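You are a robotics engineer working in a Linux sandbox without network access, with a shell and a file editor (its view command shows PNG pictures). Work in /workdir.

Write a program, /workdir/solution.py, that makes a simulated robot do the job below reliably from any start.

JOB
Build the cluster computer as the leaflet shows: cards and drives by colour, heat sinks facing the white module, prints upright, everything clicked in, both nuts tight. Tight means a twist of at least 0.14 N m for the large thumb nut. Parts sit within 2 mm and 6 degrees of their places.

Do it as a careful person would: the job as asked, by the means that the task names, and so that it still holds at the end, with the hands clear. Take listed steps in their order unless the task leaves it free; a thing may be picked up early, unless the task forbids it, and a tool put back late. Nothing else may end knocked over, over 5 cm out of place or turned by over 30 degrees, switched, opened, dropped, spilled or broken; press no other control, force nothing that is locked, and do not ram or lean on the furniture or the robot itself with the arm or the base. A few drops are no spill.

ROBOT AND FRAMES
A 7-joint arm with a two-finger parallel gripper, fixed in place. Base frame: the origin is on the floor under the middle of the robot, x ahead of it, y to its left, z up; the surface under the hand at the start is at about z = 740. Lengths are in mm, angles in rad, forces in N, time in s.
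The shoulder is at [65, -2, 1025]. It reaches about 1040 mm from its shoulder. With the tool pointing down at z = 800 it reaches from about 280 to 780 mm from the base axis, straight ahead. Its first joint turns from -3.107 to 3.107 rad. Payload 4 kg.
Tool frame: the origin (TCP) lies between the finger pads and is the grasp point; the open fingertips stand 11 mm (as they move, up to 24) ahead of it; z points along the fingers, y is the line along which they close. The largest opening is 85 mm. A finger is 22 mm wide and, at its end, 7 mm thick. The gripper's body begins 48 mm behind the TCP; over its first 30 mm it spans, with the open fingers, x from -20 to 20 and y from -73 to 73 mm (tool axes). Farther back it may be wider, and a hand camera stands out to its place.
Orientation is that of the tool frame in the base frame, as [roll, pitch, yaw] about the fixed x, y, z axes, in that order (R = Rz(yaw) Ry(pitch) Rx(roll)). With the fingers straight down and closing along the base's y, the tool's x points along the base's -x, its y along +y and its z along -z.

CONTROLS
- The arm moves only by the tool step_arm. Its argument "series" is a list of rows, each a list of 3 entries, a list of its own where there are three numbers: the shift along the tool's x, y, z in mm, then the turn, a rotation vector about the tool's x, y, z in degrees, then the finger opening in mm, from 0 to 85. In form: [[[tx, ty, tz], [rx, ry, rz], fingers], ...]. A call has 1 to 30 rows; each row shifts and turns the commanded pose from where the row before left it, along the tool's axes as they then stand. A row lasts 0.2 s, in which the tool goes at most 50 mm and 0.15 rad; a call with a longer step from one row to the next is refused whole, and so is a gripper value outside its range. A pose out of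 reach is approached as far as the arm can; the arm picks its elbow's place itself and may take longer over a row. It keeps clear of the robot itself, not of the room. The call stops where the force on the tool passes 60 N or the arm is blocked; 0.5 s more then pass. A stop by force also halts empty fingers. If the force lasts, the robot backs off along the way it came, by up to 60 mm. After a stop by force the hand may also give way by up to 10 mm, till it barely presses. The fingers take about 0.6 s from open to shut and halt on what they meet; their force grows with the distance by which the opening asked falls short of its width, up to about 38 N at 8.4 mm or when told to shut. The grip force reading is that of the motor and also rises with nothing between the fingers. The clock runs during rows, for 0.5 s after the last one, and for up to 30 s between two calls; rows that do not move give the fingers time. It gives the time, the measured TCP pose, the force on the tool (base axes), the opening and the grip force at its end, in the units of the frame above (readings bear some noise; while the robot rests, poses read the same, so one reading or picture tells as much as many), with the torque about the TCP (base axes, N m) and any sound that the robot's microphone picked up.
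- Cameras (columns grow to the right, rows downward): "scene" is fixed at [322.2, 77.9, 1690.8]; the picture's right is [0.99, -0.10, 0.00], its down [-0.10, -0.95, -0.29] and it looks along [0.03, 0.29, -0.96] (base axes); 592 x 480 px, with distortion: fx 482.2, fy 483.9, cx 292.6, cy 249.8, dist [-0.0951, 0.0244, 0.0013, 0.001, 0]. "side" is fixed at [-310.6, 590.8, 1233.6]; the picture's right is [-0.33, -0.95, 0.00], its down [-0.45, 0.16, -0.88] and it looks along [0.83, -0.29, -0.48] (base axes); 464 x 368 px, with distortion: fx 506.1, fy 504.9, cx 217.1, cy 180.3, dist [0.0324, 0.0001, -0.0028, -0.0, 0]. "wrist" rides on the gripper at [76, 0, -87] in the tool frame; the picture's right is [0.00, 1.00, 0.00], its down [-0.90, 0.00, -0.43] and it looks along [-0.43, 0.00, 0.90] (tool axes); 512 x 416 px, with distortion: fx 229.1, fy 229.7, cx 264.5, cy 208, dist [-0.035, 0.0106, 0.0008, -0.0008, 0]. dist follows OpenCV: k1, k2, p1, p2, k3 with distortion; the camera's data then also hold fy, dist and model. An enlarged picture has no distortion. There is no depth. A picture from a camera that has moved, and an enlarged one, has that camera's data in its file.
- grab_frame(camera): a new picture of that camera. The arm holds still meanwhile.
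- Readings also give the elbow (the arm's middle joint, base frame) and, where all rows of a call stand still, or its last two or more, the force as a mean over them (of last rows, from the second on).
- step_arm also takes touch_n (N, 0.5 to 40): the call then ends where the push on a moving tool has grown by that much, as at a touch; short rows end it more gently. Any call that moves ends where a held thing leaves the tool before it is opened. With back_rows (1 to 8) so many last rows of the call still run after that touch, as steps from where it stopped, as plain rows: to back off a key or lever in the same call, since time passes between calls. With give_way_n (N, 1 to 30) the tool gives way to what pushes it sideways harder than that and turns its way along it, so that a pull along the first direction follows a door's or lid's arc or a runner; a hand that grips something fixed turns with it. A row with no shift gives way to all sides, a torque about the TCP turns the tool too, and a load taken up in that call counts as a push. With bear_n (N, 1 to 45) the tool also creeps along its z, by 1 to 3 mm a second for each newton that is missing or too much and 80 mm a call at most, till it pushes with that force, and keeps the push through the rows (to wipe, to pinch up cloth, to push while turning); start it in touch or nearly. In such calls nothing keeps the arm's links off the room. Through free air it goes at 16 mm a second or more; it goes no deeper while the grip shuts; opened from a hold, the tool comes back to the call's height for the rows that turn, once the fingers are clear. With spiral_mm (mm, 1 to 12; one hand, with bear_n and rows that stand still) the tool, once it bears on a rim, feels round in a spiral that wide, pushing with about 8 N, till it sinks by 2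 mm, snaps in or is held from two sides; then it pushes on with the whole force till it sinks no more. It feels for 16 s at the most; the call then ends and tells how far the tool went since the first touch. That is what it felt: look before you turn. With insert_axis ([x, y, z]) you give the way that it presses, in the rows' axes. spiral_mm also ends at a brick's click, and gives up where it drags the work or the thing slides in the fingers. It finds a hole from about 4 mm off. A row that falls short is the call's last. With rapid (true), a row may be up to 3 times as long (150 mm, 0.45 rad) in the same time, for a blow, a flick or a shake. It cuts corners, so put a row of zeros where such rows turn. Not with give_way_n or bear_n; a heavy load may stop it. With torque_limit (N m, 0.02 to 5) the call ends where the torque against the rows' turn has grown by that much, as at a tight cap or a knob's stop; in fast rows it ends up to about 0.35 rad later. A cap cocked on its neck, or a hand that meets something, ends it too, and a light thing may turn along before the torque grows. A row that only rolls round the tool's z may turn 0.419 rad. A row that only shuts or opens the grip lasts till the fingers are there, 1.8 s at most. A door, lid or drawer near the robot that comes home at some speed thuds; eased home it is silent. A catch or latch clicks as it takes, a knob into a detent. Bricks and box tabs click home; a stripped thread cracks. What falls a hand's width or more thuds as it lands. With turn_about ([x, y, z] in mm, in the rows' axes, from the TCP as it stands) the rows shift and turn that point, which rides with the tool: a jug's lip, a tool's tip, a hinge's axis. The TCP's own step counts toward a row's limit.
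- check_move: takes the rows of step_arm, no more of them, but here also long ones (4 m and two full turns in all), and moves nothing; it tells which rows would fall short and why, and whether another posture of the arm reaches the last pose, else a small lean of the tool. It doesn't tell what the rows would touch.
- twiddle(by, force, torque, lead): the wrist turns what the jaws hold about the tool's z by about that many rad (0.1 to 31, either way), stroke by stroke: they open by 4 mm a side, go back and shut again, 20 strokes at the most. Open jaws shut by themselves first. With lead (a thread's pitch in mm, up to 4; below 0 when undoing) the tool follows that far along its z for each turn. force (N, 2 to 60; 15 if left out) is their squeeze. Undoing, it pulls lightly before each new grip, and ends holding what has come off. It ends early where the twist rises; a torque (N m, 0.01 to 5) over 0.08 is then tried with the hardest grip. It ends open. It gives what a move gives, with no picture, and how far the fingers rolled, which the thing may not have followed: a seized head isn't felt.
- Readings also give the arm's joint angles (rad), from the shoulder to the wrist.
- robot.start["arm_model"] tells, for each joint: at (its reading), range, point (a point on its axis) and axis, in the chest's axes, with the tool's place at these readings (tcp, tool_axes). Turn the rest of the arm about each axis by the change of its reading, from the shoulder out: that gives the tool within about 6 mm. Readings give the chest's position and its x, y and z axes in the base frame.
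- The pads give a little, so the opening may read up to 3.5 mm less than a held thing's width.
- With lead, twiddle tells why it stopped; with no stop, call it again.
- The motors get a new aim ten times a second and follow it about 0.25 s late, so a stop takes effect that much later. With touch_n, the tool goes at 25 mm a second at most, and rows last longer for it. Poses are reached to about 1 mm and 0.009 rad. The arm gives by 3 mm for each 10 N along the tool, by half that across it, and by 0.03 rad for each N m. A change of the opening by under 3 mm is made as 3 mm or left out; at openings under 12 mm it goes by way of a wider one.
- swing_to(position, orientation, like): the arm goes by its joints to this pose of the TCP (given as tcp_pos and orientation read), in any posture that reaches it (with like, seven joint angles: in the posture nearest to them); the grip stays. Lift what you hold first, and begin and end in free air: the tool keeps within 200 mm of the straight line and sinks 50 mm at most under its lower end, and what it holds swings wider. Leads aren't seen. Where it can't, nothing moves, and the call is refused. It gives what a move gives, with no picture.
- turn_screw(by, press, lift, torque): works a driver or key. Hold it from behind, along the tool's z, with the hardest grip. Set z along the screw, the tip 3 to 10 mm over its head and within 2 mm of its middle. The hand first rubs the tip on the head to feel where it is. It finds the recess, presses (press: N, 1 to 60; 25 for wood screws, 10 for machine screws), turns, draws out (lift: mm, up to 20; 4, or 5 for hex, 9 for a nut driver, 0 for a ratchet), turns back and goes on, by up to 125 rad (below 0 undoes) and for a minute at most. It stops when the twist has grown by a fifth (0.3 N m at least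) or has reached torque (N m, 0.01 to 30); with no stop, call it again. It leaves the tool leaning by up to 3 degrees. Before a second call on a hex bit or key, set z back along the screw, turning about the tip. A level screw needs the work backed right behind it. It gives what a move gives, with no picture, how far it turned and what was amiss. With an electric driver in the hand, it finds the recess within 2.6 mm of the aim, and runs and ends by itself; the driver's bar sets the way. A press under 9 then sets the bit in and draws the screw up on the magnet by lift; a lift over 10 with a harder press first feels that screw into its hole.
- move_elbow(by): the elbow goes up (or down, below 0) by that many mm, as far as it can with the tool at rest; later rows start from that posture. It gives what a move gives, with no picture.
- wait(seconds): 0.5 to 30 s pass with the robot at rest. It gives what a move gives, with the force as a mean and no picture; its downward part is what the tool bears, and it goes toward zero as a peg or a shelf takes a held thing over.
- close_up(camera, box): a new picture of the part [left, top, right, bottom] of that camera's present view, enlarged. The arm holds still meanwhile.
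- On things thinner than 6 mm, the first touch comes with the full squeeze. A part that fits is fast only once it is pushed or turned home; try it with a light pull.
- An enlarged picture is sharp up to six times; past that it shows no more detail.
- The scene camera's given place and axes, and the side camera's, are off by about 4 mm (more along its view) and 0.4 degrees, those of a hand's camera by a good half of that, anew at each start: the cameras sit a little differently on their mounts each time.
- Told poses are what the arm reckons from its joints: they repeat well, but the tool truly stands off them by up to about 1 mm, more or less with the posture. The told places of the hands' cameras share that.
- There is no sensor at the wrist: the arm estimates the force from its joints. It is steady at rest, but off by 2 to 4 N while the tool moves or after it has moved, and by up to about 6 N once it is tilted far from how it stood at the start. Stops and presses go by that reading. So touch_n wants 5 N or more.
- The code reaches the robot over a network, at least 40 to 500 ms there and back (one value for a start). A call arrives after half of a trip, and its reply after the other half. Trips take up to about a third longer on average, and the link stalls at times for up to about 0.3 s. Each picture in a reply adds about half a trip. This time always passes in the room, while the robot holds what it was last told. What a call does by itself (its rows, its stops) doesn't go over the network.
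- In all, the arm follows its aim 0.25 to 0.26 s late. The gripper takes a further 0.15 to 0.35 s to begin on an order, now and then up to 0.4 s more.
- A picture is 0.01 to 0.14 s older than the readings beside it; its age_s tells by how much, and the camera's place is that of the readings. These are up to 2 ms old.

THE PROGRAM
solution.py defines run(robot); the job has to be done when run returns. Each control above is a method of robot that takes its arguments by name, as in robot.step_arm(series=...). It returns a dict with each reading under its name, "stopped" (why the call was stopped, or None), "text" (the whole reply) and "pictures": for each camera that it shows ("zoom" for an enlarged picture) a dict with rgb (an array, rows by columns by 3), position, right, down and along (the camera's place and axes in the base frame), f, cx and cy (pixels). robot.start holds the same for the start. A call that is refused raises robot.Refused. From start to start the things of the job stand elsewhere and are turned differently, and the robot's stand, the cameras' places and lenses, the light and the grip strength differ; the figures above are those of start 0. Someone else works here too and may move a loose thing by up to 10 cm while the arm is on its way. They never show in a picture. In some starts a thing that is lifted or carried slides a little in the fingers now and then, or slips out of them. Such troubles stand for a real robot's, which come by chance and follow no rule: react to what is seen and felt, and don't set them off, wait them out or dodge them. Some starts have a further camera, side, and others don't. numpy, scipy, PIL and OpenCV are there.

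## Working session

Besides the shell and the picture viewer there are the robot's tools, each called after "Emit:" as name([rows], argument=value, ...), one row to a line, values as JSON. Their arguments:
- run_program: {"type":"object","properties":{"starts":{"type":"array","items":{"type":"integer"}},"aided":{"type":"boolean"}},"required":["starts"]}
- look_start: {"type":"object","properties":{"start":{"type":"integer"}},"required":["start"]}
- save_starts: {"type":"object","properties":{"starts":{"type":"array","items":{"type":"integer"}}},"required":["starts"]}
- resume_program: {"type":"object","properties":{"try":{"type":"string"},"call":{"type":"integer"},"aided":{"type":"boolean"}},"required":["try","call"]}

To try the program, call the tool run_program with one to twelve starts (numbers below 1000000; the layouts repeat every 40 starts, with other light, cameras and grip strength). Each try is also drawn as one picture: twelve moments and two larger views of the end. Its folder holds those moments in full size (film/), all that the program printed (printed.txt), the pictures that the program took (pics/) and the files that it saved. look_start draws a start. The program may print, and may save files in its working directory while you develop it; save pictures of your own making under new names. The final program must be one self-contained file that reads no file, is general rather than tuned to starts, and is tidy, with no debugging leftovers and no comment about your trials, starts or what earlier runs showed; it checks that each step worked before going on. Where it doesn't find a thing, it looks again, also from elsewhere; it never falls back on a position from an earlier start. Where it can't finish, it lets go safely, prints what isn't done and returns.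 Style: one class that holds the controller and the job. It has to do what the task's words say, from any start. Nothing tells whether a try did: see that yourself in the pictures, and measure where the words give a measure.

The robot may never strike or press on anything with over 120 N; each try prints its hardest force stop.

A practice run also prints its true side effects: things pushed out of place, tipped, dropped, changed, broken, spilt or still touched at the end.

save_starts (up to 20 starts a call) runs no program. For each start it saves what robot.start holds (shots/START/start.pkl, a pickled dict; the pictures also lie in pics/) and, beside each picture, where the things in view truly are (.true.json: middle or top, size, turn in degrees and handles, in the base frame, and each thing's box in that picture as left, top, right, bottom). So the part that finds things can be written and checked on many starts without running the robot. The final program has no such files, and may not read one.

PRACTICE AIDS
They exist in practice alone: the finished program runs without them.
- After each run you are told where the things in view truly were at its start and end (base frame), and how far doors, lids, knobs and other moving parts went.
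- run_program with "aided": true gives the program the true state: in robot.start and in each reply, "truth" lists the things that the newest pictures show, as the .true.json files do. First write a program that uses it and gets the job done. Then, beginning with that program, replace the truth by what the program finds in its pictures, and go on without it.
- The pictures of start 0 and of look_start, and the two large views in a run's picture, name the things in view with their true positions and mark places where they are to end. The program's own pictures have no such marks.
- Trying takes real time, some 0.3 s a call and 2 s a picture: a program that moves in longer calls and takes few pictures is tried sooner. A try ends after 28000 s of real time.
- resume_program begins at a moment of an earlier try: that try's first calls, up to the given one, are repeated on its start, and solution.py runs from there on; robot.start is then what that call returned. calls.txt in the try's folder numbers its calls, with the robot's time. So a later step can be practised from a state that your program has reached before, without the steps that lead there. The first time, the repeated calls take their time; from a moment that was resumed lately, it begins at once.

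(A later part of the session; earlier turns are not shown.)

```bash
cd /workdir; cat src/a_geom.py src/b_parts.py
```

```text
"""Builds the cluster computer of the leaflet, guided by the wrist camera."""
from functools import lru_cache
from itertools import product
from types import SimpleNamespace

import cv2
import numpy as np
from numpy.linalg import inv
from scipy.ndimage import gaussian_filter
from scipy.spatial.transform import Rotation

X, Y, Z = np.eye(3)
SIGNS = np.array(list(product((-1, 1), repeat=3)))


# ---------------------------------------------------------------- poses (4 x 4 matrices, mm)

def pose(at=(0, 0, 0), turn=(0, 0, 0)):
    """A pose from a place and a rotation vector or matrix."""
    out = np.eye(4)
    turn = np.asarray(turn, float)
    out[:3, :3] = turn if turn.ndim == 2 else cv2.Rodrigues(turn)[0]
    out[:3, 3] = at
    return out


def apply(frame, points):
    return np.asarray(points, float) @ frame[:3, :3].T + frame[:3, 3]


def offset(frame, other):
    """Shift and rotation vector that lead from one pose to another, in the axes of the first."""
    step = inv(frame) @ other
    return np.r_[step[:3, 3], Rotation.from_matrix(step[:3, :3]).as_rotvec()]


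def moved(frame, step):
    return frame @ pose(step[:3], step[3:])


def about(point, turn):
    """A turn about a point."""
    return pose(point, turn) @ pose(-np.asarray(point))


def raised(frame, height):
    return pose(height * Z) @ frame


def backed(tool, distance):
    """A tool pose drawn back, as steeply upward as the plane of the pads allows."""
    return pose(distance * unit(Z - tool[2, 1] * tool[:3, 1])) @ tool


def heading(frame):
    return np.arctan2(frame[1, 0], frame[0, 0])


def wrap(angle):
    return (angle + np.pi) % (2 * np.pi) - np.pi


def pointing_down(at, yaw, pitch=0.0):
    """A tool pose with the fingers down and the camera's side toward yaw."""
    return pose(at, yaw * Z) @ pose(turn=np.pi * X) @ pose(turn=pitch * Y)


def norm(vectors):
    return np.linalg.norm(vectors, axis=-1)


def unit(vectors):
    return vectors / np.maximum(norm(vectors), 1e-9)[..., None]


# ---------------------------------------------------------------- shapes
# An edge is an array of samples: place, the normals of its two faces, rounding, and its weight
# where it is an outline and where it is a crease.

def edge(places, first, second, rounding=0.0, outline=1.0, crease=1.0):
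    out = np.empty((len(places), 12))
    out[:, :3], out[:, 3:6], out[:, 6:9] = places, first, second
    out[:, 9:] = rounding, outline, crease
    return out


def line(start, end, first, second, rounding=0.0, outline=1.0, crease=1.0, spacing=2.0):
    start, end = np.asarray(start, float), np.asarray(end, float)
    length = norm(end - start)
    margin = min(0.8 + rounding, 0.35 * length) / length
    shares = np.linspace(margin, 1 - margin, int(np.clip(length / spacing, 2, 30)))
    return edge(start + shares[:, None] * (end - start), first, second, rounding, outline, crease)


def ring(centre, radius, face=Z, wall=1.0, rounding=0.0, crease=1.0):
    """A circle on a level face; wall is 1 round a peg and -1 in a hole."""
    angles = np.linspace(0, 2 * np.pi, int(np.clip(6 * radius, 12, 40)), endpoint=False)
    out = np.c_[np.cos(angles), np.sin(angles), 0 * angles]
    return edge(centre + radius * out, face, wall * out, rounding, 1.0, crease)


def window(centre, width, depth, weight=1.0):
    """The rim of a rectangular opening or print in a top face."""
    centre, a, b = np.asarray(centre, float), width / 2 * X, depth / 2 * Y
    return np.vstack([line(centre + s * out - along, centre + s * out + along, Z, -s * unit(out), 0, weight, weight)
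                      for out, along in ((a, b), (b, a)) for s in (-1, 1)])


def block(x, y, width, depth, bottom, top, colour=None, rounding=0.0, crease=1.0, foot=1.0, outline=1.0):
    """A box; foot weighs the edges of its underside."""
    centre, half = np.array([x, y, (bottom + top) / 2]), np.array([width, depth, top - bottom]) / 2
    edges = []
    for i, j, k in ((0, 1, 2), (0, 2, 1), (1, 2, 0)):
        for first in (-np.eye(3)[i], np.eye(3)[i]):
            for second in (-np.eye(3)[j], np.eye(3)[j]):
                middle, along = centre + (first + second) * half, np.eye(3)[k] * half
                edges.append(line(middle - along, middle + along, first, second, rounding,
                                  foot if second[2] < 0 else outline, crease))
    return SimpleNamespace(centre=centre, half=half, round=False, colour=colour, edges=np.vstack(edges),
                           rounding=rounding, corners=centre + SIGNS * half)


def peg(x, y, diameter, bottom, top, colour=None, crease=1.0, foot=1.0, outline=1.0, rounding=0.0):
    """An upright cylinder."""
    radius = diameter / 2
    rims = [ring(np.array([x, y, top]), radius, Z, 1.0, rounding, crease),
            ring(np.array([x, y, bottom]), radius, -Z, 1.0, rounding, crease)]
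    rims[0][:, 10], rims[1][:, 10] = outline, foot
    sides = []
    for first in (-X, X):
        for second in (-Y, Y):
            corner = np.array([x, y, 0]) + radius * (first + second)
            side = line(corner + bottom * Z, corner + top * Z, first, second, 0, outline, 0)
            side[:, 9] = radius
            sides.append(side)
    return SimpleNamespace(centre=np.array([x, y, (bottom + top) / 2]), round=True, colour=colour,
                           half=np.array([radius, radius, (top - bottom) / 2]), edges=np.vstack(rims + sides),
                           rounding=rounding, corners=np.vstack(rims)[:, :3])


def shape(solids, marks=()):
    """A rigid thing: its solids, and the further edges on their faces."""
    corners = np.vstack([solid.corners for solid in solids])
    middle = (corners.min(0) + corners.max(0)) / 2
    return SimpleNamespace(solids=solids, marks=list(marks), corners=corners, middle=middle,
                           radius=norm(corners - middle).max(),
                           edges=np.vstack([solid.edges for solid in solids] + list(marks)),
                           skin=np.vstack([corners] + [skin(solid) for solid in solids]))


def joined(things):
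    """Placed shapes as one; they may be turned only by half turns about the upright."""
    def carried(edges, at):
        return np.c_[apply(at, edges[:, :3]), edges[:, 3:6] @ at[:3, :3].T, edges[:, 6:9] @ at[:3, :3].T, edges[:, 9:]]

    solids = [SimpleNamespace(**{**vars(solid), 'centre': apply(at, solid.centre), 'corners': apply(at, solid.corners),
                                 'edges': carried(solid.edges, at)}) for thing, at in things for solid in thing.solids]
    return shape(solids, [carried(mark, at) for thing, at in things for mark in thing.marks])


def bounds(thing, at, margin):
    """The corners of a box round a placed shape."""
    return apply(at, thing.middle + SIGNS * (np.ptp(thing.corners, axis=0) / 2 + margin))


def skin(solid):
    """Points along a solid's edges."""
    points = solid.edges[:, :3].copy()
    if solid.round:
        points[:, :2] = solid.centre[:2] + solid.half[0] * unit(points[:, :2] - solid.centre[:2])
    return points[::2]


def hidden(points, eye, solids, own=False):
    """Which points lie behind solids as seen from the eye; own solids spare the points on their surface."""
    ray = eye - points
    ray = np.where(abs(ray) < 1e-6, 1e-6, ray)
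    out = np.zeros(len(points), bool)
    for solid in solids:
        start = points - solid.centre
        half = np.maximum(solid.half + (-0.3 - 0.45 * solid.rounding if own else 0.3), 0.05)
        low, high = (-half - start) / ray, (half - start) / ray
        enter, leave = np.minimum(low, high).max(1).clip(0), np.maximum(low, high).min(1)
        hit = enter < np.minimum(leave, 1)
        if solid.round:
            nearest = np.clip(-(start * ray)[:, :2].sum(1) / (ray[:, :2] ** 2).sum(1), enter, leave)
            hit &= norm((start + nearest[:, None] * ray)[:, :2]) < half[0]
        out |= hit
    return out


def distance(points, solids):
    """How far the nearest of the points is from the solids; below zero inside one."""
    least = np.inf
    for solid in solids:
        out = abs(points - solid.centre)
        if solid.round:
            out = np.c_[norm(out[:, :2]), out[:, 2]] - solid.half[1:]
        else:
            out = out - solid.half
        least = min(least, (norm(out.clip(0)) + out.max(1).clip(None, 0)).min(initial=np.inf))
    return least


def clearance(thing, at, others, enough=15.0):
    """The room between a shape and other placed shapes, up to what is enough."""
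    least = enough
    for other, frame in others:
        for (one, two, step) in ((other, thing, inv(at) @ frame), (thing, other, inv(frame) @ at)):
            if distance(apply(step, one.middle)[None], two.solids) > one.radius + least:
                break
            points = apply(step, one.skin)
            near = (points > two.corners.min(0) - least) & (points < two.corners.max(0) + least)
            least = min(least, distance(points[near.all(1)], two.solids))
    return least


# ---------------------------------------------------------------- the robot

SHOULDER = np.array([60.0, 0.0, 1025.0])
UPPER_ARM, FOREARM, HAND = 420.7, 314.5, 309.5
REACH = 726.0
CAMERA_MOUNT = np.array([76.0, 0.0, -87.0])


def finger_reach(gap):
    """How far the fingertips stand ahead of the TCP at an opening."""
    return np.sqrt(57.5 ** 2 - (gap / 2 - 5.6) ** 2) - 33.3


@lru_cache(None)
def hand_shape(gap, whole=True):
    """The gripper in the tool frame, with or without the wrist and its cameras."""
    tip = finger_reach(gap)
    solids = [block(0, 0, 74, 76, -100, -65)]
    for side in (-1, 1):
        solids += [block(0, side * (gap / 2 + 3.75), 22, 7.5, tip - 38, tip - 3),
                   block(0, side * (gap / 2 + 3.75), 17, 7.5, tip - 3, tip),
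                   block(0, side * (gap / 2 + 7), 14, 14, tip - 38, tip - 9),
                   block(0, side * (gap / 2 + 12), 28, 22, tip - 60, tip - 38),
                   block(0, side * (gap / 4 + 41), 22, gap / 2 + 22, -96, tip - 56)]
        for share in (0.2, 0.5, 0.8):
            y, z = 13 + share * (gap / 2 - 5.6), -84 + share * (tip + 33)
            solids.append(block(0, side * y, 39, 9 + gap / 10, z - 11, z + 13))
    if whole:
        solids += [block(66, 0, 48, 28, -102, -73), block(-47, 0, 20, 40, -112, -74),
                   block(48, 0, 60, 92, -170, -122), peg(0, 0, 84, -HAND, -78)]
    return shape(solids)


def bearing(point):
    """The direction in which a point lies from the shoulder."""
    return np.arctan2(point[1] - SHOULDER[1], point[0] - SHOULDER[0])


def posture(tool):
    """A tool pose as the wrist's bearing and radius, the TCP's height, the lean and the twist of the hand."""
    wrist = apply(tool, -HAND * Z)
    turned = pose(turn=-bearing(wrist) * Z) @ tool
    tip = unit(np.cross(-Z, turned[:3, 2])) * lean(tool)
    return np.array([bearing(wrist), norm((wrist - SHOULDER)[:2]), tool[2, 3], tip[0], tip[1],
                     heading(pose(turn=-tip) @ turned)])


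def from_posture(values):
    direction, radius, height, tip_x, tip_y, twist = values
    tool = pose(turn=direction * Z) @ pose(turn=(tip_x, tip_y, 0)) @ pointing_down((0, 0, 0), twist)
    tool[:3, 3] = apply(pose(SHOULDER, direction * Z), radius * X) + HAND * tool[:3, 2]
    tool[2, 3] = height
    return tool


def lean(tool):
    return np.arccos(np.clip(-tool[2, 2], -1, 1))


def in_reach(tool, twist=2.8):
    """Whether the arm, with its elbow up, can take this pose."""
    if tool[2, 2] > -0.4:
        return False
    wrist = apply(tool, -HAND * Z) - SHOULDER
    span = norm(wrist)
    if not 250 < span < REACH or norm(wrist[:2]) < 200 or abs(posture(tool)[5]) > twist:
        return False
    bend = np.arccos((FOREARM ** 2 + span ** 2 - UPPER_ARM ** 2) / (2 * FOREARM * span))
    slope = np.arcsin(wrist[2] / span) - bend
    forearm = np.r_[np.cos(slope) * unit(wrist[:2]), np.sin(slope)]
    return forearm @ tool[:3, 2] > np.cos(1.95)


def drawn_in(tool):
    """The pose, brought toward the shoulder as far as the arm's length demands."""
    values = posture(tool)
    rise = apply(tool, -HAND * Z)[2] - SHOULDER[2]
    values[1] = min(values[1], np.sqrt((REACH - 2) ** 2 - rise ** 2))
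    return from_posture(values)


def leaned(tool, point, spare=2.0):
    """The pose, tipped outward about a point as far as the arm's length demands."""
    axis = unit(np.cross(point - SHOULDER, Z))
    for angle in np.radians(np.arange(0, 50)):
        tipped = about(point, angle * axis) @ tool
        if norm(apply(tipped, -HAND * Z) - SHOULDER) < REACH - spare:
            break
    return tipped


def path(start, goal, stride, twist=0.0):
    """Poses that lead from one tool pose to another, swinging round the shoulder and within the wrist's turn.

    twist tells roughly how the wrist is wound at the start.
    """
    first, last = posture(start), posture(goal)
    first[5] = twist + wrap(first[5] - twist)
    swing = abs(last - first)
    count = max(1, int(np.ceil(max(norm(goal[:3, 3] - start[:3, 3]) / stride,
                                   (abs((last - first)[[0, 5]].sum()) + norm(swing[3:5])) / 0.14))))
    while True:
        poses = [from_posture(first + share * (last - first)) for share in np.linspace(0, 1, count + 1)]
        steps = np.array([offset(a, b) for a, b in zip(poses, poses[1:])])
        if norm(steps[:, :3]).max() < 49 and norm(steps[:, 3:]).max() < 0.148:
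            return poses[1:]
        count += 1


# ---------------------------------------------------------------- fitting shapes to pictures

def project(view, points):
    local = apply(inv(view.camera), points)
    return view.centre + view.f * local[..., :2] / np.maximum(local[..., 2:], 1.0)


def sample(image, pixels):
    """The image's values at an array of pixels, n by m by 2."""
    pixels = pixels.astype(np.float32)
    return cv2.remap(image, pixels[..., 0], pixels[..., 1], cv2.INTER_LINEAR, borderMode=cv2.BORDER_REPLICATE)


def in_sight(points, at, view, others):
    """The numbers of those points, given in a frame, that the picture shows past other placed shapes."""
    pixel = project(view, apply(at, points))
    keep = np.flatnonzero(((pixel > 4) & (pixel < np.array(view.image.shape[1::-1]) - 5)).all(1))
    for other, frame in list(others) + view.cover:
        there, eye = apply(inv(frame) @ at, points[keep]), apply(inv(frame), view.camera[:3, 3])
        near = np.flatnonzero(norm(np.cross(other.middle - eye, unit(there - eye))) < other.radius + 1)
        if len(near):
            keep = np.delete(keep, near[hidden(there[near], eye, other.solids)])
    return keep


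def edges_in_view(thing, at, view, others=()):
    """The visible samples of a shape's edges: places and directions in its frame, weights, and their numbers."""
    eye = apply(inv(at), view.camera[:3, 3])
    place, first, second = thing.edges[:, :3], thing.edges[:, 3:6], thing.edges[:, 6:9]
    rounding, outline, crease = thing.edges[:, 9:].T
    axis = place - rounding[:, None] * (first + second)
< truncated lines 358-375 >
...   points = apply(at, place)
    pixel = project(view, points)
    run = unit(project(view, apply(at, place + 0.1 * along)) - pixel)
    across = np.c_[-run[:, 1], run[:, 0]]
    scale = view.f / apply(inv(view.camera), points)[:, 2]
    span = int(min(reach * np.median(scale), 60)) + 4
    steps = np.arange(-span, span + 1.0)
    grid = pixel[:, None] + steps[None, :, None] * across[:, None]
    profile = sum(sample(view.image, grid + shift * run[:, None]) for shift in (-1.5, 0, 1.5)) / 3
    slope = norm(profile[:, 2:] - profile[:, :-2])
    left, middle, right = slope[:, :-2], slope[:, 1:-1], slope[:, 2:]
    peak = (middle > left) & (middle >= right)
    where = steps[2:-2] + 0.5 * (left - right) / np.minimum(left - 2 * middle + right, -1e-9)
    contrast = middle / (profile[:, 2:-2].mean(2) + 25)
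    strength = peak * np.clip((contrast - 0.015) / 0.08, 0, 1) * np.sqrt(middle / slope.max(1, keepdims=True).clip(1e-6))
    return SimpleNamespace(view=view, place=place, pixel=pixel, across=across, scale=scale, weight=weight,
                           where=where * peak, strength=strength, number=number)


def edge_errors(found, at, width):
    """Each sample's distance (mm) to the step that it most likely belongs to, and the trust in that."""
    shift = ((project(found.view, apply(at, found.place)) - found.pixel) * found.across).sum(1)
    error = (found.where - shift[:, None]) / found.scale[:, None]
    width = np.maximum(width, 0.8 / found.scale)[:, None]
    likely = found.strength * np.exp(-0.5 * (error / width) ** 2)
    total = likely.sum(1)
    return (likely * error).sum(1) / (total + 1e-9), found.weight * total / (total + 0.15)


def edge_slopes(found, at, frame):
    """How each sample moves across its edge (mm) with a small shift and turn in the axes of a frame."""
    local = apply(inv(found.view.camera) @ at, found.place)
    push = np.c_[found.across, -(found.across * local[:, :2]).sum(1) / local[:, 2]]
    push = push @ (inv(found.view.camera) @ frame)[:3, :3]
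    return np.c_[push, np.cross(apply(inv(frame) @ at, found.place), push)]


def fit(thing, at, views, others, spread, frame=None, widths=(2.0, 1.0, 0.5, 0.3)):
    """Brings a shape's edges onto those of the pictures, and tells what share of them is seen there.

    spread is how far the pose may be off: shifts and turns in the axes of frame, or of the shape itself.
    """
    frame = at if frame is None else frame
    rest, step, stiffness = inv(frame) @ at, np.zeros(6), np.diag(np.asarray(spread, float) ** -2)
    for width in widths:
        searches = [edge_search(thing, at, view, others, 3 * width) for view in views]
        searches = [found for found in searches if found]
        for _ in range(4):
            normal, pull, seen, expected = stiffness.copy(), -stiffness @ step, 0.0, 0.0
            for found in searches:
                error, trust = edge_errors(found, at, width)
                slopes = edge_slopes(found, at, frame @ pose(step[:3]))
                weighted = slopes.T * trust * 0.05 / width / widths[-1]
                normal += weighted @ slopes
                pull += weighted @ error
                seen, expected = seen + trust.sum(), expected + found.weight.sum()
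            step += np.linalg.solve(normal, pull)
            at = moved(frame, step) @ rest
    return SimpleNamespace(at=at, step=step, support=seen / (expected + 5), seen=seen)


# ---------------------------------------------------------------- the kit
# The chassis frame lies on the table midway between the two rods, with y toward the fan's pocket.
# A part's frame lies in the middle of its underside, with the axes that it has once it is built in.

SLOTS = {'red': -39, 'yellow': -13, 'green': 13, 'blue': 39}
LEAFLET_WIDTH = 420.0
FIN_PITCH = 3.75
STANDOFFS = ((-74, -23), (-74, 23), (74, -23), (58, 23))


def chassis_shape():
    solids = [block(0, 10, 204, 120, 4, 10, 'navy', rounding=0.8, crease=0.5, foot=0.3),
              block(0, 56, 57, 26.6, 10, 21, 'black', crease=0.3)]
    for side in (-1, 1):
        solids += [peg(side * 90, 0, 4.5, 10, 86, crease=0), peg(side * 90, 0, 5, 86, 98, None, 0, 0, rounding=1.2)]
        solids += [peg(side * 26, y, 3.8, 10, 23, crease=0, rounding=1) for y in (-36, 36)]
    for x, y in STANDOFFS:
        solids += [peg(x, y, 6.6, 10, 16), peg(x, y, 2.7, 16, 22, crease=0, rounding=1.2)]
    return shape(solids, [window((35.9, -45.5, 10), 48.6, 3.3), window((0, 56, 21), 53, 23, 0.5)])


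def backplane_shape():
    solids = [block(0, 0, 160, 56, 0, 1.6, 'board', crease=0.3, foot=0.5)]
    marks = [ring(np.array([x, y, 1.6]), 1.6, Z, -1) for x, y in STANDOFFS]
    for colour, x in SLOTS.items():
        solids.append(block(x, 0, 9, 46, 1.6, 13, colour, crease=0.5))
        marks.append(window((x, 0, 13), 4, 42.5, 0.5))
    for colour, x in (('orange', -66), ('white', 66)):
        solids.append(block(x, 0, 19, 31, 1.6, 8, colour, crease=0.5))
        marks.append(window((x, 0, 8), 16, 28, 0.5))
    return shape(solids, marks)


def module_shape(colour):
    return shape([block(0, 0, 22, 34, 6, 28, colour, rounding=0.8, crease=0.6),
                  block(0, 0, 14, 26, 0, 6, crease=0, foot=0.3, outline=0.3)])


def guide_shape():
    marks = []
    for x in SLOTS.values():
        marks.append(line((x - 3.2, 1.5, 41), (x + 3.2, 1.5, 41), Z, Y))
        for side in (-1, 1):
            marks += [line((x + side * 3.2, 6, 41), (x + side * 3.2, 1.5, 41), Z, -side * X),
                      line((x + side * 1.3, 6, 0), (x + side * 1.3, 6, 38), Y, -side * X, 0, 0.5, 0.5, spacing=4)]
    return shape([block(0, 0, 108, 12, 0, 41, 'white', crease=0.7, foot=0.5)], marks)


def fan_shape():
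    body = block(0, 0, 50, 20, 0, 50, 'black', crease=0.1, foot=0.6)
    along_y = (body.edges[:, 4] == 0) & (body.edges[:, 7] == 0)
    body.edges[along_y, 9], body.edges[along_y, 11], body.rounding = 4.0, 0.0, 4.0
    return shape([body])


def card_shape(colour):
    return shape([block(0, 0, 12, 44, 60, 76, colour, rounding=1.5, crease=0.3),
                  block(0, 0, 1.6, 64, 9.5, 60, 'black', crease=0),
                  block(0, 0, 1.6, 40, 0, 9.5, crease=0),
                  block(5.4, 0, 9.2, 34, 17, 47, crease=0.3, foot=0.3, outline=0.3)],
                 [window((0, 0, 76), 4.5, 10)])


def pillar_shape():
    return shape([peg(0, 0, 12, 0, 74, 'grey', foot=0.4)], [ring(72.8 * Z, 2.8, Z, -1), ring(1.2 * Z, 2.8, -Z, -1)])


def plate_shape():
    marks = [window((x, 0, 4), 15, 47) for x in SLOTS.values()]
    marks += [ring(np.array([x, 0, 4]), 2.75, Z, -1) for x in (-90, 90)]
    return shape([block(0, 0, 202, 58, 0, 4, 'black', crease=0.2)], marks)


def nut_shape():
    return shape([peg(0, 0, 20, 1.7, 11.9, 'gold', rounding=0.8)], [ring(np.array([0, 0, 11.9]), 2.87, Z, -1)])


def drive_shape(colour):
    return shape([block(0, 0, 8, 17, 7, 31, colour, rounding=1.5, crease=0.1),
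                  block(0, 0, 8, 17, 31, 35, rounding=1.5, crease=0.3),
                  block(0, 0, 3.5, 9, 0, 7, crease=0, foot=0.3, outline=0.3)])


def leaflet_shape(depth, margin=0.0):
    """A leaflet with its foot along x and its print toward z, and so much of the room behind it."""
    return shape([block(0, 148.5, LEAFLET_WIDTH + 2 * margin, 297 + margin, -depth, margin, 'white', crease=0, foot=0)])


def holds(width, tips, slides=(0,), shifts=(0,), pitches=(0, 10, 20, 30, 45, 60), rolls=(), yaw=0.0, cost=0.0):
    """Ways to take a standing part across a width, with the fingertips at the height tips.

    slides move the hand along its pads, and shifts along the line on which they close.
    tool is the hand's pose in the part's frame once it holds. grip is its pose as it closes: it may be rolled
    aside, and the part then tips into line with the fingers.
    """
    def both_ways(values):
        return sorted({*values, *(-value for value in values)})

    ways = []
    for side, slide, shift, pitch, roll in product((0, np.pi), *map(both_ways, (slides, shifts, pitches, (0, *rolls)))):
        tool = (pose(turn=(yaw + side) * Z) @ pointing_down((slide, shift, tips), 0, np.radians(pitch))
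                @ pose(-finger_reach(width) * Z))
        ways.append(SimpleNamespace(tool=tool, grip=tool @ about(15 * Z, np.radians(roll) * X), rolled=bool(roll),
                                    width=width, gap=width + (10 if width > 10 else 8) + abs(roll) / 2,
                                    cost=cost + abs(pitch) / 30 + np.hypot(slide, shift) / 40 + bool(roll) + abs(roll) / 10))
    return ways


def pinches(width, points, closing=Y, pitches=range(0, 360, 15), cost=0.0):
    """Ways to take a part from any side, with one of the given points between the pads.

    The point lies deep between them, at their end, or, for a part that lies low, in one of their corners.
    """
    bites = ((0, 10, 0.0), (0, 3, 0.4), (5.5, 4, 0.6), (-5.5, 4, 0.6), (7, 2.5, 1.0), (-7, 2.5, 1.0))
    ways = []
    for point, side, pitch, (aside, depth, risk) in product(points, (0, np.pi), pitches, bites):
        tool = (pose(point, np.pi / 2 * np.cross(Y, closing)) @ pointing_down((0, 0, 0), side, np.radians(pitch))
                @ pose((aside, 0, depth - finger_reach(width))))
        ways.append(SimpleNamespace(tool=tool, grip=tool, rolled=False, width=width, gap=width + 10, cost=cost + risk))
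    return ways


def model(name, body, key, stand=0.0, turns=1, flips=(), shade=None, vivid=0.6):
    """What there is to know for finding a thing.

    key is the patch of colour that it is searched by, and stand its height over the table where it is laid
    out. It is the same in so many turns about the upright, and after the flips about its middle. shade lists
    points that look darker than those half a turn away, and vivid is the share of its colours that shows
    even from afar. at is its pose where that is known, and hint a place where it may be; upset tells that
    it may no longer stand as it was laid out.
    """
    return SimpleNamespace(name=name, kind=name.split()[-1], shape=body, key=key, stand=stand, turns=turns,
                           flips=flips, shade=shade, vivid=vivid, at=None, hint=None, upset=False, decoys=[])


def kit():
    """The parts in the leaflet's order.

    entry is the height over its seat where a part meets the first rim, and snug the height down to which a
    light push takes it once it has found its way in. snap is the push (N) that clicks it home from there.
    It is built in with one of its holds; the spare ones only serve to set it down with one of its ups upward.
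    A part that pivots cannot stand by itself, but can be turned in the fingers.
    """
    parts, slants = [], (-60, -45, -30, 30, 45, 60)

    def add(part, seat, entry, snug, ways, spare=(), ups=(), snap=0, turned=False):
        vars(part).update(seat=pose(seat, np.pi * turned * Z), entry=entry, snug=snug, holds=ways, spare=list(spare),
                          ups=ups, pivots=part.kind in ('card', 'drive'), snap=snap, seated=False, done=False)
        parts.append(part)

    body = backplane_shape()
    by_sockets = [way for pitch in (0, 10, 20, 30)
                  for way in holds(9, 3.5 + pitch / 8, shifts=(13, 39), pitches=(pitch,), yaw=np.pi / 2)
                  + holds(46, 3.5 + pitch / 8, (0, 26), pitches=(pitch,), cost=0.6)]
    add(model('backplane', body, body.solids[2], 11), (0, 0, 15.5), 7, 4, by_sockets, snap=32)

    text = np.array([(x, -9.5 + step * (-1) ** row, 28) for row, x in enumerate((-7.5, -6.5, -5.5, -4.5, 4.5, 5.5, 6.5, 7.5))
                     for step in np.arange(-4.5, 4.6, 0.75)])
    for colour, x in (('white', 67), ('orange', -67)):
        add(model(f'{colour} module', module_shape(colour), block(0, 0, 22, 34, 27, 28, colour), shade=text),
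            (x, 0, 17.7), 6, 7.5, holds(34, 12, rolls=(8, 16)) + holds(22, 12, yaw=np.pi / 2, cost=1.0),
            pinches(34, [17 * Z]) + pinches(22, [17 * Z], X), (Z, X, -X, Y, -Y), snap=21)

    notches = np.array([(x + step, 4, 41) for x in SLOTS.values() for step in (-2, -1, 0, 1, 2)])
    for y in (36, -36):
        add(model('guide', guide_shape(), block(0, 0, 108, 12, 35, 41, 'white'), shade=notches),
            (0, y, 9.4), 13, 1.8, holds(12, 24, (0, 18, 36), rolls=(8, 16, 25, 35)),
            pinches(12, [(x, 0, 24) for x in (-38, 38)]) + pinches(41, [(x, 0, 20.5) for x in (-38, 0, 38)], Z),
            (Z, X, -X, Y, -Y), turned=y > 0)

    add(model('fan', fan_shape(), block(0, 0, 48, 20, 44, 50, 'black'), 0, 2, np.pi / 2 * np.outer((-1, 1, 2), Y)),
        (0, 56, 9), 30, 1.8, holds(50, 28, rolls=(6, 12), yaw=np.pi / 2) + holds(20, 42, rolls=(8, 16), cost=3.0),
        pinches(50, [36 * Z], X) + pinches(50, [25 * Z], Z), (Z, Y, -Y))

    plain_side = np.array([(x, y, 47.5) for x in (-7, -8, -9) for y in range(-14, 15, 4)])
    for colour, x in SLOTS.items():
        body = card_shape(colour)
        add(model(f'{colour} card', body, body.solids[0], 4, shade=plain_side, vivid=0.5), (x, 0, 20.5), 21, 9,
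            holds(44, 61.5, rolls=(3,)) + pinches(44, [70 * Z], Y, slants, 2.0),
            pinches(44, [70 * Z]) + pinches(12, [69 * Z], X) + pinches(64, [35 * Z], cost=0.5), (X, -X), snap=21)

    for x in (-90, 90):
        add(model('pillar', pillar_shape(), peg(0, 0, 5.6, 73, 74, 'black'), 8, 12, [np.pi * X]), (x, 0, 9.2), 89, 1.8,
            holds(12, 54), pinches(12, [60 * Z, 37 * Z, 14 * Z]), (Z, X))

    body = plate_shape()
    add(model('plate', body, body.solids[0], 12, 2, [np.pi * X]), (0, 0, 83.3), 15, 4,
        holds(58, -5, (0, 26, 60), pitches=(0, 10, 20)) + holds(58, 0.7, (0, 26, 60), pitches=(0,), cost=2.0))

    for x in (-90, 90):
        body = nut_shape()
        add(model('nut', body, body.solids[0], 0, 12, [np.pi * X]), (x, 0, 87.3), 11, 7.5,
            holds(20, 2.5, pitches=(0,)) + holds(20, 5.5, pitches=(10, 20, 30), cost=1.0), pinches(20, [7 * Z]), (Z,))

    for colour, x in SLOTS.items():
        add(model(f'{colour} drive', drive_shape(colour), block(0, 0, 8, 17, 34, 35, 'silver'), 5, 2, vivid=0.35),
            (x, 0, 89), 8, 8, holds(17, 20, rolls=(3,)) + pinches(17, [23 * Z], Y, slants, 2.0),
            pinches(17, [21 * Z]) + pinches(8, [21 * Z], X) + pinches(35, [17.5 * Z], Z, cost=0.5), (X, -X), snap=17)
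    return parts


def righted(part, at):
    """Of the poses in which a part is the same, the most upright one; a round one gets its y level."""
    upward = Z + 0.2 * unit(SHOULDER - at[:3, 3])
    at = max((at @ about(part.shape.middle, flip) for flip in [0 * Z, *part.flips]), key=lambda at: at[:3, 2] @ upward)
    if part.turns > 2 and at[2, 2] < 0.99:
        at = at @ pose(turn=np.arctan2(at[2, 1], at[2, 0]) * Z)
    return at


def resting(part, up):
    """The pose of a part that rests over the origin with one of its axes upward."""
    turned = pose(turn=np.pi / 2 * np.cross(up, Z))
    return pose(-np.r_[apply(turned, part.shape.middle)[:2], apply(turned, part.shape.corners)[:, 2].min()]) @ turned
```

```bash
cd /workdir; sed -n 355,380p src/a_geom.py; cat src/c_find.py
```

```text
    place, first, second = thing.edges[:, :3], thing.edges[:, 3:6], thing.edges[:, 6:9]
    rounding, outline, crease = thing.edges[:, 9:].T
    axis = place - rounding[:, None] * (first + second)
    ray = unit(eye - axis)
    a, b = (ray * first).sum(1), (ray * second).sum(1)
    both = (a > 0) & (b > 0)
    out = np.where(both[:, None], first + second, abs(b)[:, None] * first + abs(a)[:, None] * second)
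    place = axis + rounding[:, None] * unit(out)
    weight = np.where(both, crease, outline) * (np.maximum(a, b) > 0.04)
    keep = np.flatnonzero(weight > 0)
    keep = keep[in_sight(place[keep], at, view, others)]
    keep = keep[~hidden(place[keep], eye, thing.solids, own=True)]
    return place[keep], np.cross(first[keep], second[keep]), weight[keep], keep


def edge_search(thing, at, view, others, reach):
    """For each visible edge sample, the steps of colour found across it within reach (mm)."""
    place, along, weight, number = edges_in_view(thing, at, view, others)
    if len(place) < 4:
        return None
    points = apply(at, place)
    pixel = project(view, points)
    run = unit(project(view, apply(at, place + 0.1 * along)) - pixel)
    across = np.c_[-run[:, 1], run[:, 0]]
    scale = view.f / apply(inv(view.camera), points)[:, 2]
    span = int(min(reach * np.median(scale), 60)) + 4


# ---------------------------------------------------------------- finding things by their colours
# A tone is the logarithm of the brightness and of the ratios of red and of blue to green, less that of the mat.

GREY = np.array([0.05, -0.025])
HUES = {'red': (-5, 14, 0.4), 'orange': (-46, 12, 0.42), 'yellow': (-80, 12, 0.35), 'gold': (-72, 14, 0.25),
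        'green': (-141, 15, 0.3), 'board': (-135, 25, 0.13), 'blue': (141, 20, 0.3), 'navy': (131, 30, 0.1)}


def ramp(values, low, high):
    return np.clip((values - low) / (high - low), 0, 1)


def tones(image):
    logs = np.log(image + 8.0)
    return np.stack([logs.mean(-1), logs[..., 0] - logs[..., 1], logs[..., 2] - logs[..., 1]], -1)


def mat_tone(views):
    """The tone of the bluish grey that most of the pictures' area shows."""
    values = np.vstack([tones(view.image[::6, ::6]).reshape(-1, 3) for view in views])
    values = values[(norm(values[:, 1:] - (-0.06, 0.04)) < 0.2) & (values[:, 0] > 4.3)]
    if len(values) < 100:
        return np.array([5.0, -0.06, 0.04])
    trials = values[::len(values) // 100]
    counts = np.array([(norm((values - trial) / (5, 1, 1)) < 0.025).sum() for trial in trials])
    return trials[np.argmax(counts * np.exp(2 * trials[:, 0] + 8 * (trials[:, 2] - trials[:, 1])))]


def likeness(tone, colour):
    """How well tones suit the name of a colour, from 0 to 1."""
    light, tint = tone[..., 0], tone[..., 1:] - GREY
    strength = np.hypot(tint[..., 0], tint[..., 1])
    if colour in HUES:
        hue, span, least = HUES[colour]
        off = np.degrees(abs(wrap(np.arctan2(tint[..., 1], tint[..., 0]) - np.radians(hue))))
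        match = ramp(off, span + 10, span) * ramp(strength, 0.7 * least, 1.3 * least)
        return match * ramp(light, -0.1, -0.22) * ramp(strength, 0.45, 0.3) if colour == 'navy' else match
    plain = ramp(strength, 0.2, 0.13)
    if colour == 'white':
        return plain * ramp(tone[..., 1] - tone[..., 2], 0.055, 0.105) * ramp(light, -0.9, -0.6)
    if colour == 'silver':
        return plain * ramp(light, -0.4, 0.0)
    if colour == 'black':
        return plain * ramp(light, -0.35, -0.6)
    if colour in ('mat', 'lit mat'):
        return ramp(np.hypot(tone[..., 1], tone[..., 2]), 0.07, 0.04) * ramp(light - 0.3 * (colour != 'mat'), -0.8, -0.55)
    return plain * ramp(light, -1.1, -0.7)


def colour_map(view, colour):
    """A picture's likeness to a colour; for 'open', where it shows the room and not the hand."""
    if colour not in view.maps:
        if colour == 'open':
            view.maps[colour] = np.ones(view.image.shape[:2], np.float32)
            for body, at in view.cover:
                for solid in body.solids:
                    points = apply(at, np.vstack([solid.corners, skin(solid)]))
                    points = points[apply(inv(view.camera), points)[:, 2] > 5]
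                    if len(points):
                        cv2.fillConvexPoly(view.maps[colour], cv2.convexHull(project(view, points).astype(np.int32)), 0)
            view.maps[colour] = cv2.erode(view.maps[colour], np.ones((5, 5)))
        elif colour == 'gleam':
            light, width = tones(view.image)[..., 0], int(16 * view.f / view.range) | 1
            ridges = cv2.morphologyEx(light, cv2.MORPH_TOPHAT, cv2.getStructuringElement(cv2.MORPH_ELLIPSE, (width, width)))
            view.maps[colour] = (ramp(ridges, 0.04, 0.2) * colour_map(view, 'grey')).astype(np.float32)
        else:
            view.maps[colour] = likeness(tones(view.image) - view.mat, colour).astype(np.float32)
    return view.maps[colour]


def from_above(views, colour, corner, cell, count, heights):
    """A map of where a colour fills all of the given heights, as a mean over the pictures, and their number."""
    total, seen = np.zeros((2, count, count), np.float32)
    for view in views:
        lens = np.array([[view.f, 0, view.centre[0]], [0, view.f, view.centre[1]], [0, 0, 1]]) @ inv(view.camera)[:3]
        warps = [lens @ np.array([[cell, 0, corner[0]], [0, cell, corner[1]], [0, 0, z], [0, 0, 1]]) for z in heights]
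        shown, filled = (np.min([cv2.warpPerspective(colour_map(view, name), warp, (count, count),
                                                     flags=cv2.INTER_LINEAR | cv2.WARP_INVERSE_MAP)
                                 for warp in warps], 0) for name in ('open', colour))
        total += shown * filled
        seen += shown
    return total / (seen + 0.5), seen


def sightings(key, rest, views, centre, radius, most):
    """The likeliest poses of a thing that rests on the table in a given way, and how its patch of colour stands out."""
    half, middle = abs(rest[:3, :3]) @ key.half, apply(rest, key.centre)
    cell = max(1.0, half[:2].min() / 4)
    corner, count = centre[:2] - radius, int(2 * radius / cell)
    heights = centre[2] + middle[2] + (np.array([-0.8, 0.8]) * half[2] if half[2] > 2 else np.zeros(1))
    filled, _ = from_above(views, key.colour, corner, cell, count, heights)
    margin = max(3.0, half[:2].min() / 2)
    steps = cell * np.arange(-int((norm(half[:2]) + 2 * margin) / cell), int((norm(half[:2]) + 2 * margin) / cell) + 1)
    grid = np.stack(np.meshgrid(steps, steps), -1)
    disc = key.round and abs(rest[2, 2]) > 0.9
    yaws = np.linspace(0, np.pi, 1 if disc else int(np.clip(8 * half[:2].max() / half[:2].min(), 18, 36)), False)
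    best, best_yaw = np.zeros((2, count, count), np.float32)
    for yaw in yaws:
        outside = norm(grid) - half[0] if disc else (abs(grid @ pose(turn=yaw * Z)[:2, :2]) - half[:2]).max(-1)
        inner, outer = outside < -0.3, (outside > 0.7) & (outside < 0.7 + margin)
        score = cv2.filter2D(filled, -1, inner / inner.sum() - outer / outer.sum())
        best_yaw[score > best], best = yaw, np.maximum(best, score)
    peaks = np.argwhere((best > 0.12) & (best == cv2.dilate(best, np.ones((9, 9)))))
    peaks = peaks[norm(cell * peaks - radius) < radius]
    peaks = sorted(peaks, key=lambda peak: -best[tuple(peak)])[:most]
    return [(pose(np.r_[corner + cell * peak[::-1], centre[2]], float(best_yaw[tuple(peak)]) * Z)
             @ pose(-middle * (1, 1, 0)) @ rest, best[tuple(peak)]) for peak in peaks]


def face_points(solid, count=4):
    """Points spread over a solid's faces, count by count on each, and the normals there."""
    shares = np.array(list(product((2 * np.arange(count) + 1) / count - 1, repeat=2)))
    normals = np.repeat(np.vstack([np.eye(3), -np.eye(3)]), len(shares), 0)
    points = np.vstack([np.insert(shares, k, side, 1) for side in (1, -1) for k in range(3)])
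    if solid.round:
        points[:, :2] = unit(points[:, :2]) * np.where(normals[:, 2:] == 0, 1, 0.7)
        normals[:, :2] = points[:, :2] * (normals[:, 2:] == 0)
    return solid.centre + points * solid.half, normals


def colour_match(thing, at, views, others=()):
    """How well the pictures show a shape's colours where they should, from 0 to 1."""
    matches = []
    for solid in thing.solids:
        if solid.colour:
            points, normals = face_points(solid)
            total = weight = 0.0
            for view in views:
                eye = apply(inv(at), view.camera[:3, 3])
                facing = (unit(eye - points) * normals).sum(1)
                keep = np.flatnonzero(facing > 0.15)
                keep = keep[in_sight(points[keep], at, view, others)]
                keep = keep[~hidden(points[keep], eye, thing.solids, own=True)]
                if len(keep):
                    pixels = project(view, apply(at, points[keep]))[None]
                    total += sample(colour_map(view, solid.colour), pixels)[0] @ facing[keep] ** 2
                    weight += facing[keep] @ facing[keep]
            if weight > 0.1:
                matches.append(total / weight)
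    return (np.mean(matches) + np.min(matches)) / 2 if matches else 0.0


def back_to_front(part, at, views, others):
    """Whether the shade of a part, or the lettering of a module, shows half a turn from where it should."""
    if part.shade is None or at[2, 2] < 0.8:
        return False
    levels = []
    for points in (part.shade, part.shade * (-1, -1, 1)):
        values = []
        for view in views:
            keep = in_sight(points, at, view, others)
            keep = keep[~hidden(points[keep], apply(inv(at), view.camera[:3, 3]), part.shape.solids, own=True)]
            if len(keep):
                values += list(tones(sample(view.image, project(view, apply(at, points[keep]))[None]))[0, :, 0])
        if len(values) < len(points) / 2:
            return False
        levels.append(-abs(np.diff(values)).mean() if part.kind == 'module' else np.mean(values))
    return levels[0] > levels[1]


def fins_misplaced(at, view):
    """Whether a card shows the stripes of its heat sink where its plain side should be, or the other way round."""
    side = np.sign(apply(inv(at), view.camera[:3, 3])[0])
    heights = np.arange(31, 46, 0.3)
    points = np.array([[(10 * side, y, z) for y in range(-12, 13)] for z in heights])
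    levels = tones(sample(view.image, project(view, apply(at, points))))[..., 0].mean(1)
    levels -= np.polyval(np.polyfit(heights, levels, 2), heights)
    ripple = abs(np.mean(levels * np.exp(2j * np.pi * heights / FIN_PITCH)))
    return (ripple > 0.02) != (side > 0)


def best_views(thing, at, views, most=3):
    """Those pictures that show most of a shape, in most detail."""
    points = thing.skin[::4]
    worth = [len(in_sight(points, at, view, ())) ** 2 * view.f / norm(view.camera[:3, 3] - at[:3, 3]) for view in views]
    return [views[k] for k in np.argsort(worth)[::-1][:most] if worth[k] > 0.2 * max(worth) and worth[k] > 0]


def settle(part, at, views, others, spread, tilt=None):
    """Fits a loose thing to pictures, and rates the result by its edges and its colours."""
    best = best_views(part.shape, at, views)
    tilt = tilt or (0.1 if part.kind == 'backplane' else 0.004 if at[2, 2] > 0.9999 else 0.02)
    frame = pose(apply(at, part.shape.middle))
    spin = 1e-4 if part.turns > 2 and abs(at[2, 2]) > 0.99 else spread / max(part.shape.radius, 20)
    found = fit(part.shape, at, best, others, (spread, spread, 0.6 + 30 * tilt, tilt, tilt, spin), frame,
                (spread, spread / 2, 0.6, 0.3))
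    if back_to_front(part, found.at, views, others):
        found = fit(part.shape, found.at @ pose(turn=np.pi * Z), best, others,
                    (1, 1, 0.6 + 30 * tilt, tilt, tilt, spin), frame, (0.6, 0.3))
    found.match = colour_match(part.shape, found.at, views, others)
    found.score = found.support * min(1.0, found.match / part.vivid)
    return found


def resettle(part, views, others):
    """Fits a thing anew to pictures, and tells whether it has been knocked askew since it was last seen."""
    same = settle(part, part.at, views, others, 3.0)
    askew = max((settle(part, part.at @ pose(turn=slope * Y), views, others, 4.0, 0.15) for slope in (0, -0.15, 0.15)),
                key=lambda found: found.score)
    same.knocked, askew.knocked = False, True
    return askew if askew.score > max(same.score + 0.1, 0.5) else same


def taken(part, at, others):
    """Whether a part at this pose would be where another thing is, or where it has been mistaken before."""
    spot = apply(at, part.key.centre)
    return (any(distance(apply(inv(frame), spot)[None], other.solids) < 2 for other, frame in others)
            or any(norm(spot - decoy) < 8 for decoy in part.decoys))


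def search(part, rests, views, centre, radius, others):
    """The places of a thing round a point on the table that are worth a thought, the best rated first."""
    guesses = []
    for rest in rests:
        for at, contrast in sightings(part.key, rest, views, centre, radius, 40):
            if not taken(part, at, others):
                spot = apply(at, part.key.centre)
                shown = [view for view in views if len(in_sight(part.shape.corners, at, view, ()))]
                for turn in (0, np.pi) if part.kind in ('chassis', 'backplane', 'card') else (0,):
                    guess = about(spot, turn * Z) @ at
                    guesses.append((contrast * colour_match(part.shape, guess, shown), guess, shown))
    places = [settle(part, guess @ pose(turn=slope * Y), shown, others, max(3.0, part.shape.radius / 25))
              for promise, guess, shown in sorted(guesses, key=lambda entry: -entry[0])[:10] if promise > 0.04
              for slope in ((0, -0.15, 0.15, -0.3, 0.3) if part.kind == 'backplane' else (0,))]
    return sorted(places, key=lambda found: -found.score)


def silhouette_rating(thing, views):
    """A function that rates many poses of a shape by how its colours fill its outline in pictures, and end there."""
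    body, probes = thing.solids[0], []
    halo = SimpleNamespace(**{**vars(body), 'half': body.half + 2.5})
    for solid, share in [(body, 1.8), (halo, -0.8)] + [(solid, 0.3) for solid in thing.solids[1:] if solid.colour]:
        count = 6 if solid.colour == body.colour else 3
        points, normals = face_points(solid, count)
        faces, whole = solid.half.prod() / solid.half, body if solid is halo else solid
        weights = share * (abs(normals) @ faces) * 2 / count ** 2 / sum(whole.half.prod() / whole.half)
        maps = [cv2.GaussianBlur(colour_map(view, solid.colour.replace('grey', 'gleam')) * colour_map(view, 'open'),
                                 (0, 0), view.f / view.range) - (solid.colour != body.colour) for view in views]
        probes.append((np.float32(points - body.centre).T, np.float32(normals).T, np.float32(weights), maps))

    def rating(places, turns):
        total, seen = 0.0, 0.5
        for number, view in enumerate(views):
            middles = np.float32(apply(inv(view.camera), places))
            shown = cv2.remap(colour_map(view, 'open'), np.float32(project(view, places))[None], None, cv2.INTER_NEAREST)[0]
            axes = np.float32(view.camera[:3, :3].T @ turns)
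            toward = -(unit(middles)[:, None] @ axes)[:, 0]
            for points, normals, weights, maps in probes:
                local = (axes.reshape(-1, 3) @ points).reshape(len(places), 3, -1) + middles[..., None]
                columns, rows = (np.float32(view.centre[k]) + np.float32(view.f) * local[:, k] / local[:, 2] for k in (0, 1))
                values = cv2.remap(maps[number], columns, rows, cv2.INTER_LINEAR)
                total += shown * ((values * (toward @ normals).clip(0)) @ weights)
            seen += shown
        return total / seen
    return rating


def tumbles(thing, views, centre, radius):
    """Poses of any attitude and height at which a shape suits the colours of pictures, the best first.

    Many random poses, where the pictures agree on the colour of its body, are each improved by random steps.
    """
    random, body, cell = np.random.default_rng(0), thing.solids[0], 3.0
    corner, silhouettes = centre - (radius, radius, 0), silhouette_rating(thing, views)

    def rating(places, turns):
        matrices = turns.as_matrix()
        lowest = (matrices[:, 2] @ (thing.corners - body.centre).T).min(1) + places[:, 2] - centre[2]
        return silhouettes(places, matrices) + lowest.clip(None, 0) / 30

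    filled = np.array([from_above(views, body.colour.replace('grey', 'gleam'), corner, cell, int(2 * radius / cell),
                                  [centre[2] + height])[0] for height in np.arange(0, 130, cell)], float).T ** 6
    chance = (filled / (gaussian_filter(filled, body.half.max() / cell) + 0.002) + 1e-9).ravel()
    places = corner + cell * np.c_[np.unravel_index(random.choice(chance.size, 1000, p=chance / chance.sum()), filled.shape)]
    turns = Rotation.from_quat(random.normal(size=(len(places), 4)))
    ratings = rating(places, turns)
    for size in np.geomspace(1, 0.1, 90):
        shifts, spins = random.normal(0, size, (2, *places.shape)) * (random.random((2, *places.shape)) < 0.5)
        shifted = places + turns.apply(shifts * (3 + body.half / 4))
        turned = turns * Rotation.from_rotvec(0.5 * spins)
        trial = rating(shifted, turned)
        better = trial > ratings
        places[better], turns[better], ratings[better] = shifted[better], turned[better], trial[better]
    return [pose(places[k], turns[k].as_matrix()) @ pose(-body.centre) for k in np.argsort(-ratings) if ratings[k] > 0.03]


def could_rest(part, at, table, others):
    """Whether a part at this pose is clear of the table and of other things, yet near enough to one of them."""
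    height = apply(at, part.shape.corners)[:, 2].min() - table
    core = apply(at, part.shape.solids[0].centre + np.vstack([0 * Z, 0.7 * np.diag(part.shape.solids[0].half),
                                                              -0.7 * np.diag(part.shape.solids[0].half)]))
    return (height > -3 and (bool(part.ups) or at[2, 2] > 0.5)
            and all(distance(apply(inv(frame), core), other.solids) > -1 for other, frame in others)
            and (height < 25 or clearance(part.shape, at, others, 5) < 5))


def search_fallen(part, views, centre, radius, others, starts=()):
    """Like search, for a part that may lie or lean in any way; starts are poses to try among the others."""
    body, guesses = part.shape.solids[0], []
    for at in tumbles(part.shape, views, centre, radius):
        near = [guess for guess in guesses if norm(apply(guess, body.centre) - apply(at, body.centre)) < 25]
        if (len(guesses) < 40 and len(near) < 14
                and all(norm(apply(guess, part.shape.corners) - apply(at, part.shape.corners)).max() > 7 for guess in near)
                and not taken(part, at, others) and could_rest(part, at, centre[2] - 3, others)):
            guesses.append(at)
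    standing = [found for height in {0, part.stand}
                for found in search(part, [pose(height * Z)], views, centre, radius, others)[:2]]
    if part.kind == 'pillar':
        guesses += [found.at @ about(part.key.centre, 0.22 * np.array([np.cos(way), np.sin(way), 0]))
                    for found in standing for way in np.arange(6) * np.pi / 3]
    places = [settle(part, righted(part, at), views, others, 3.0, 0.15) for at in guesses + list(starts)]
    places = sorted(places + standing, key=lambda found: -found.score)
    places += [settle(part, righted(part, found.at @ about(body.centre, np.pi * axis)), views, others, 2.0, 0.1)
               for found in places[:4] for axis in (X, Y, Z, 0 * Z)]
    return sorted((found for found in places if could_rest(part, found.at, centre[2], others)
                   and not taken(part, found.at, others)), key=lambda found: -found.score)


def ground_map(views, centre, things):
    """A map of how high things stand round a point on the table, and the roomiest spots on the mat.

    Whatever is neither known nor bare mat is taken for a low thing.
    """
    cell, count = 4.0, 250
    corner = centre[:2] - cell * count / 2
    heights = np.where(from_above(views, 'lit mat', corner, cell, count, [centre[2]])[0] > 0.4, 0, 20).astype(np.float32)
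    for body, at in things:
        for solid in body.solids:
            points = apply(at, solid.corners)
            outline = cv2.convexHull(np.rint((points[:, :2] - corner) / cell).astype(np.int32))
            heights = np.maximum(heights, cv2.fillConvexPoly(0 * heights, outline, points[:, 2].max() - centre[2]))
    places = corner + cell * np.stack(np.meshgrid(*[np.arange(count)] * 2), -1)
    room = cell * cv2.distanceTransform((heights == 0).astype(np.uint8), cv2.DIST_L2, 5)
    worth = room.clip(0, 70) - (abs(norm(places - SHOULDER[:2]) - 500) - 80).clip(0) / 3
    spots = []
    for _ in range(3):
        spots.append(np.r_[places[np.unravel_index(worth.argmax(), worth.shape)], centre[2]])
        worth[norm(places - spots[-1][:2]) < 90] = -np.inf
    return SimpleNamespace(corner=corner, cell=cell, spots=spots, table=centre[2],
                           heights=cv2.dilate(heights, np.ones((3, 3))))


def crowding(ground, points):
    """How deep points reach into what stands on the table, all told."""
    cells = np.rint((points[:, :2] - ground.corner) / ground.cell).astype(int).clip(0, len(ground.heights) - 1)
    heights = ground.heights[cells[:, 1], cells[:, 0]]
    return ((heights + 8 - points[:, 2] + ground.table).clip(0) * (heights > 0)).sum()


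def leaflet(views, centre):
    """The most evident leaflet behind a point, searched as a sloping sheet of white; None if there is none."""
    cell, count, slope = 6.0, 260, np.radians(60)
    corner, heights = centre[:2] - cell * count / 2, (0, 8, 30, 70, 130)
    maps = []
    for height in heights:
        (white, seen), (mat, _) = (from_above(views, colour, corner, cell, count, [centre[2] + height])
                                   for colour in ('white', 'mat'))
        maps.append(white - 0.3 * seen.clip(0, 1) - 2 * mat if height else -2 * white)
    steps = cell * np.arange(-36, 37)
    grid = np.stack(np.meshgrid(steps, steps), -1)
    best, foot = 0.0, None
    for yaw in bearing(centre) - np.pi / 2 + np.arange(-0.8, 0.8, 0.04):
        along, back = np.moveaxis(grid @ pose(turn=yaw * Z)[:2, :2], -1, 0)
        score = 0.0
        for height, evidence in zip(heights, maps):
            row = ramp(abs(back - (height / np.tan(slope) if height else -12)), 8, 0) * (abs(along) < LEAFLET_WIDTH / 2)
            score += cv2.filter2D(evidence, -1, row / row.sum())
        if score.max() > best:
            peak = np.unravel_index(score.argmax(), score.shape)
            best, foot = score.max(), pose(np.r_[corner + cell * np.array(peak[::-1]), centre[2]], yaw * Z)
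    if foot is None:
        return None
    found = fit(leaflet_shape(3), foot @ pose(turn=slope * X), views, (), (10, 10, 2, 0.01, 1e-3, 0.04), foot,
                (10, 5, 2.5, 1.2))
    return found.at if best * found.support > 0.22 else None
```

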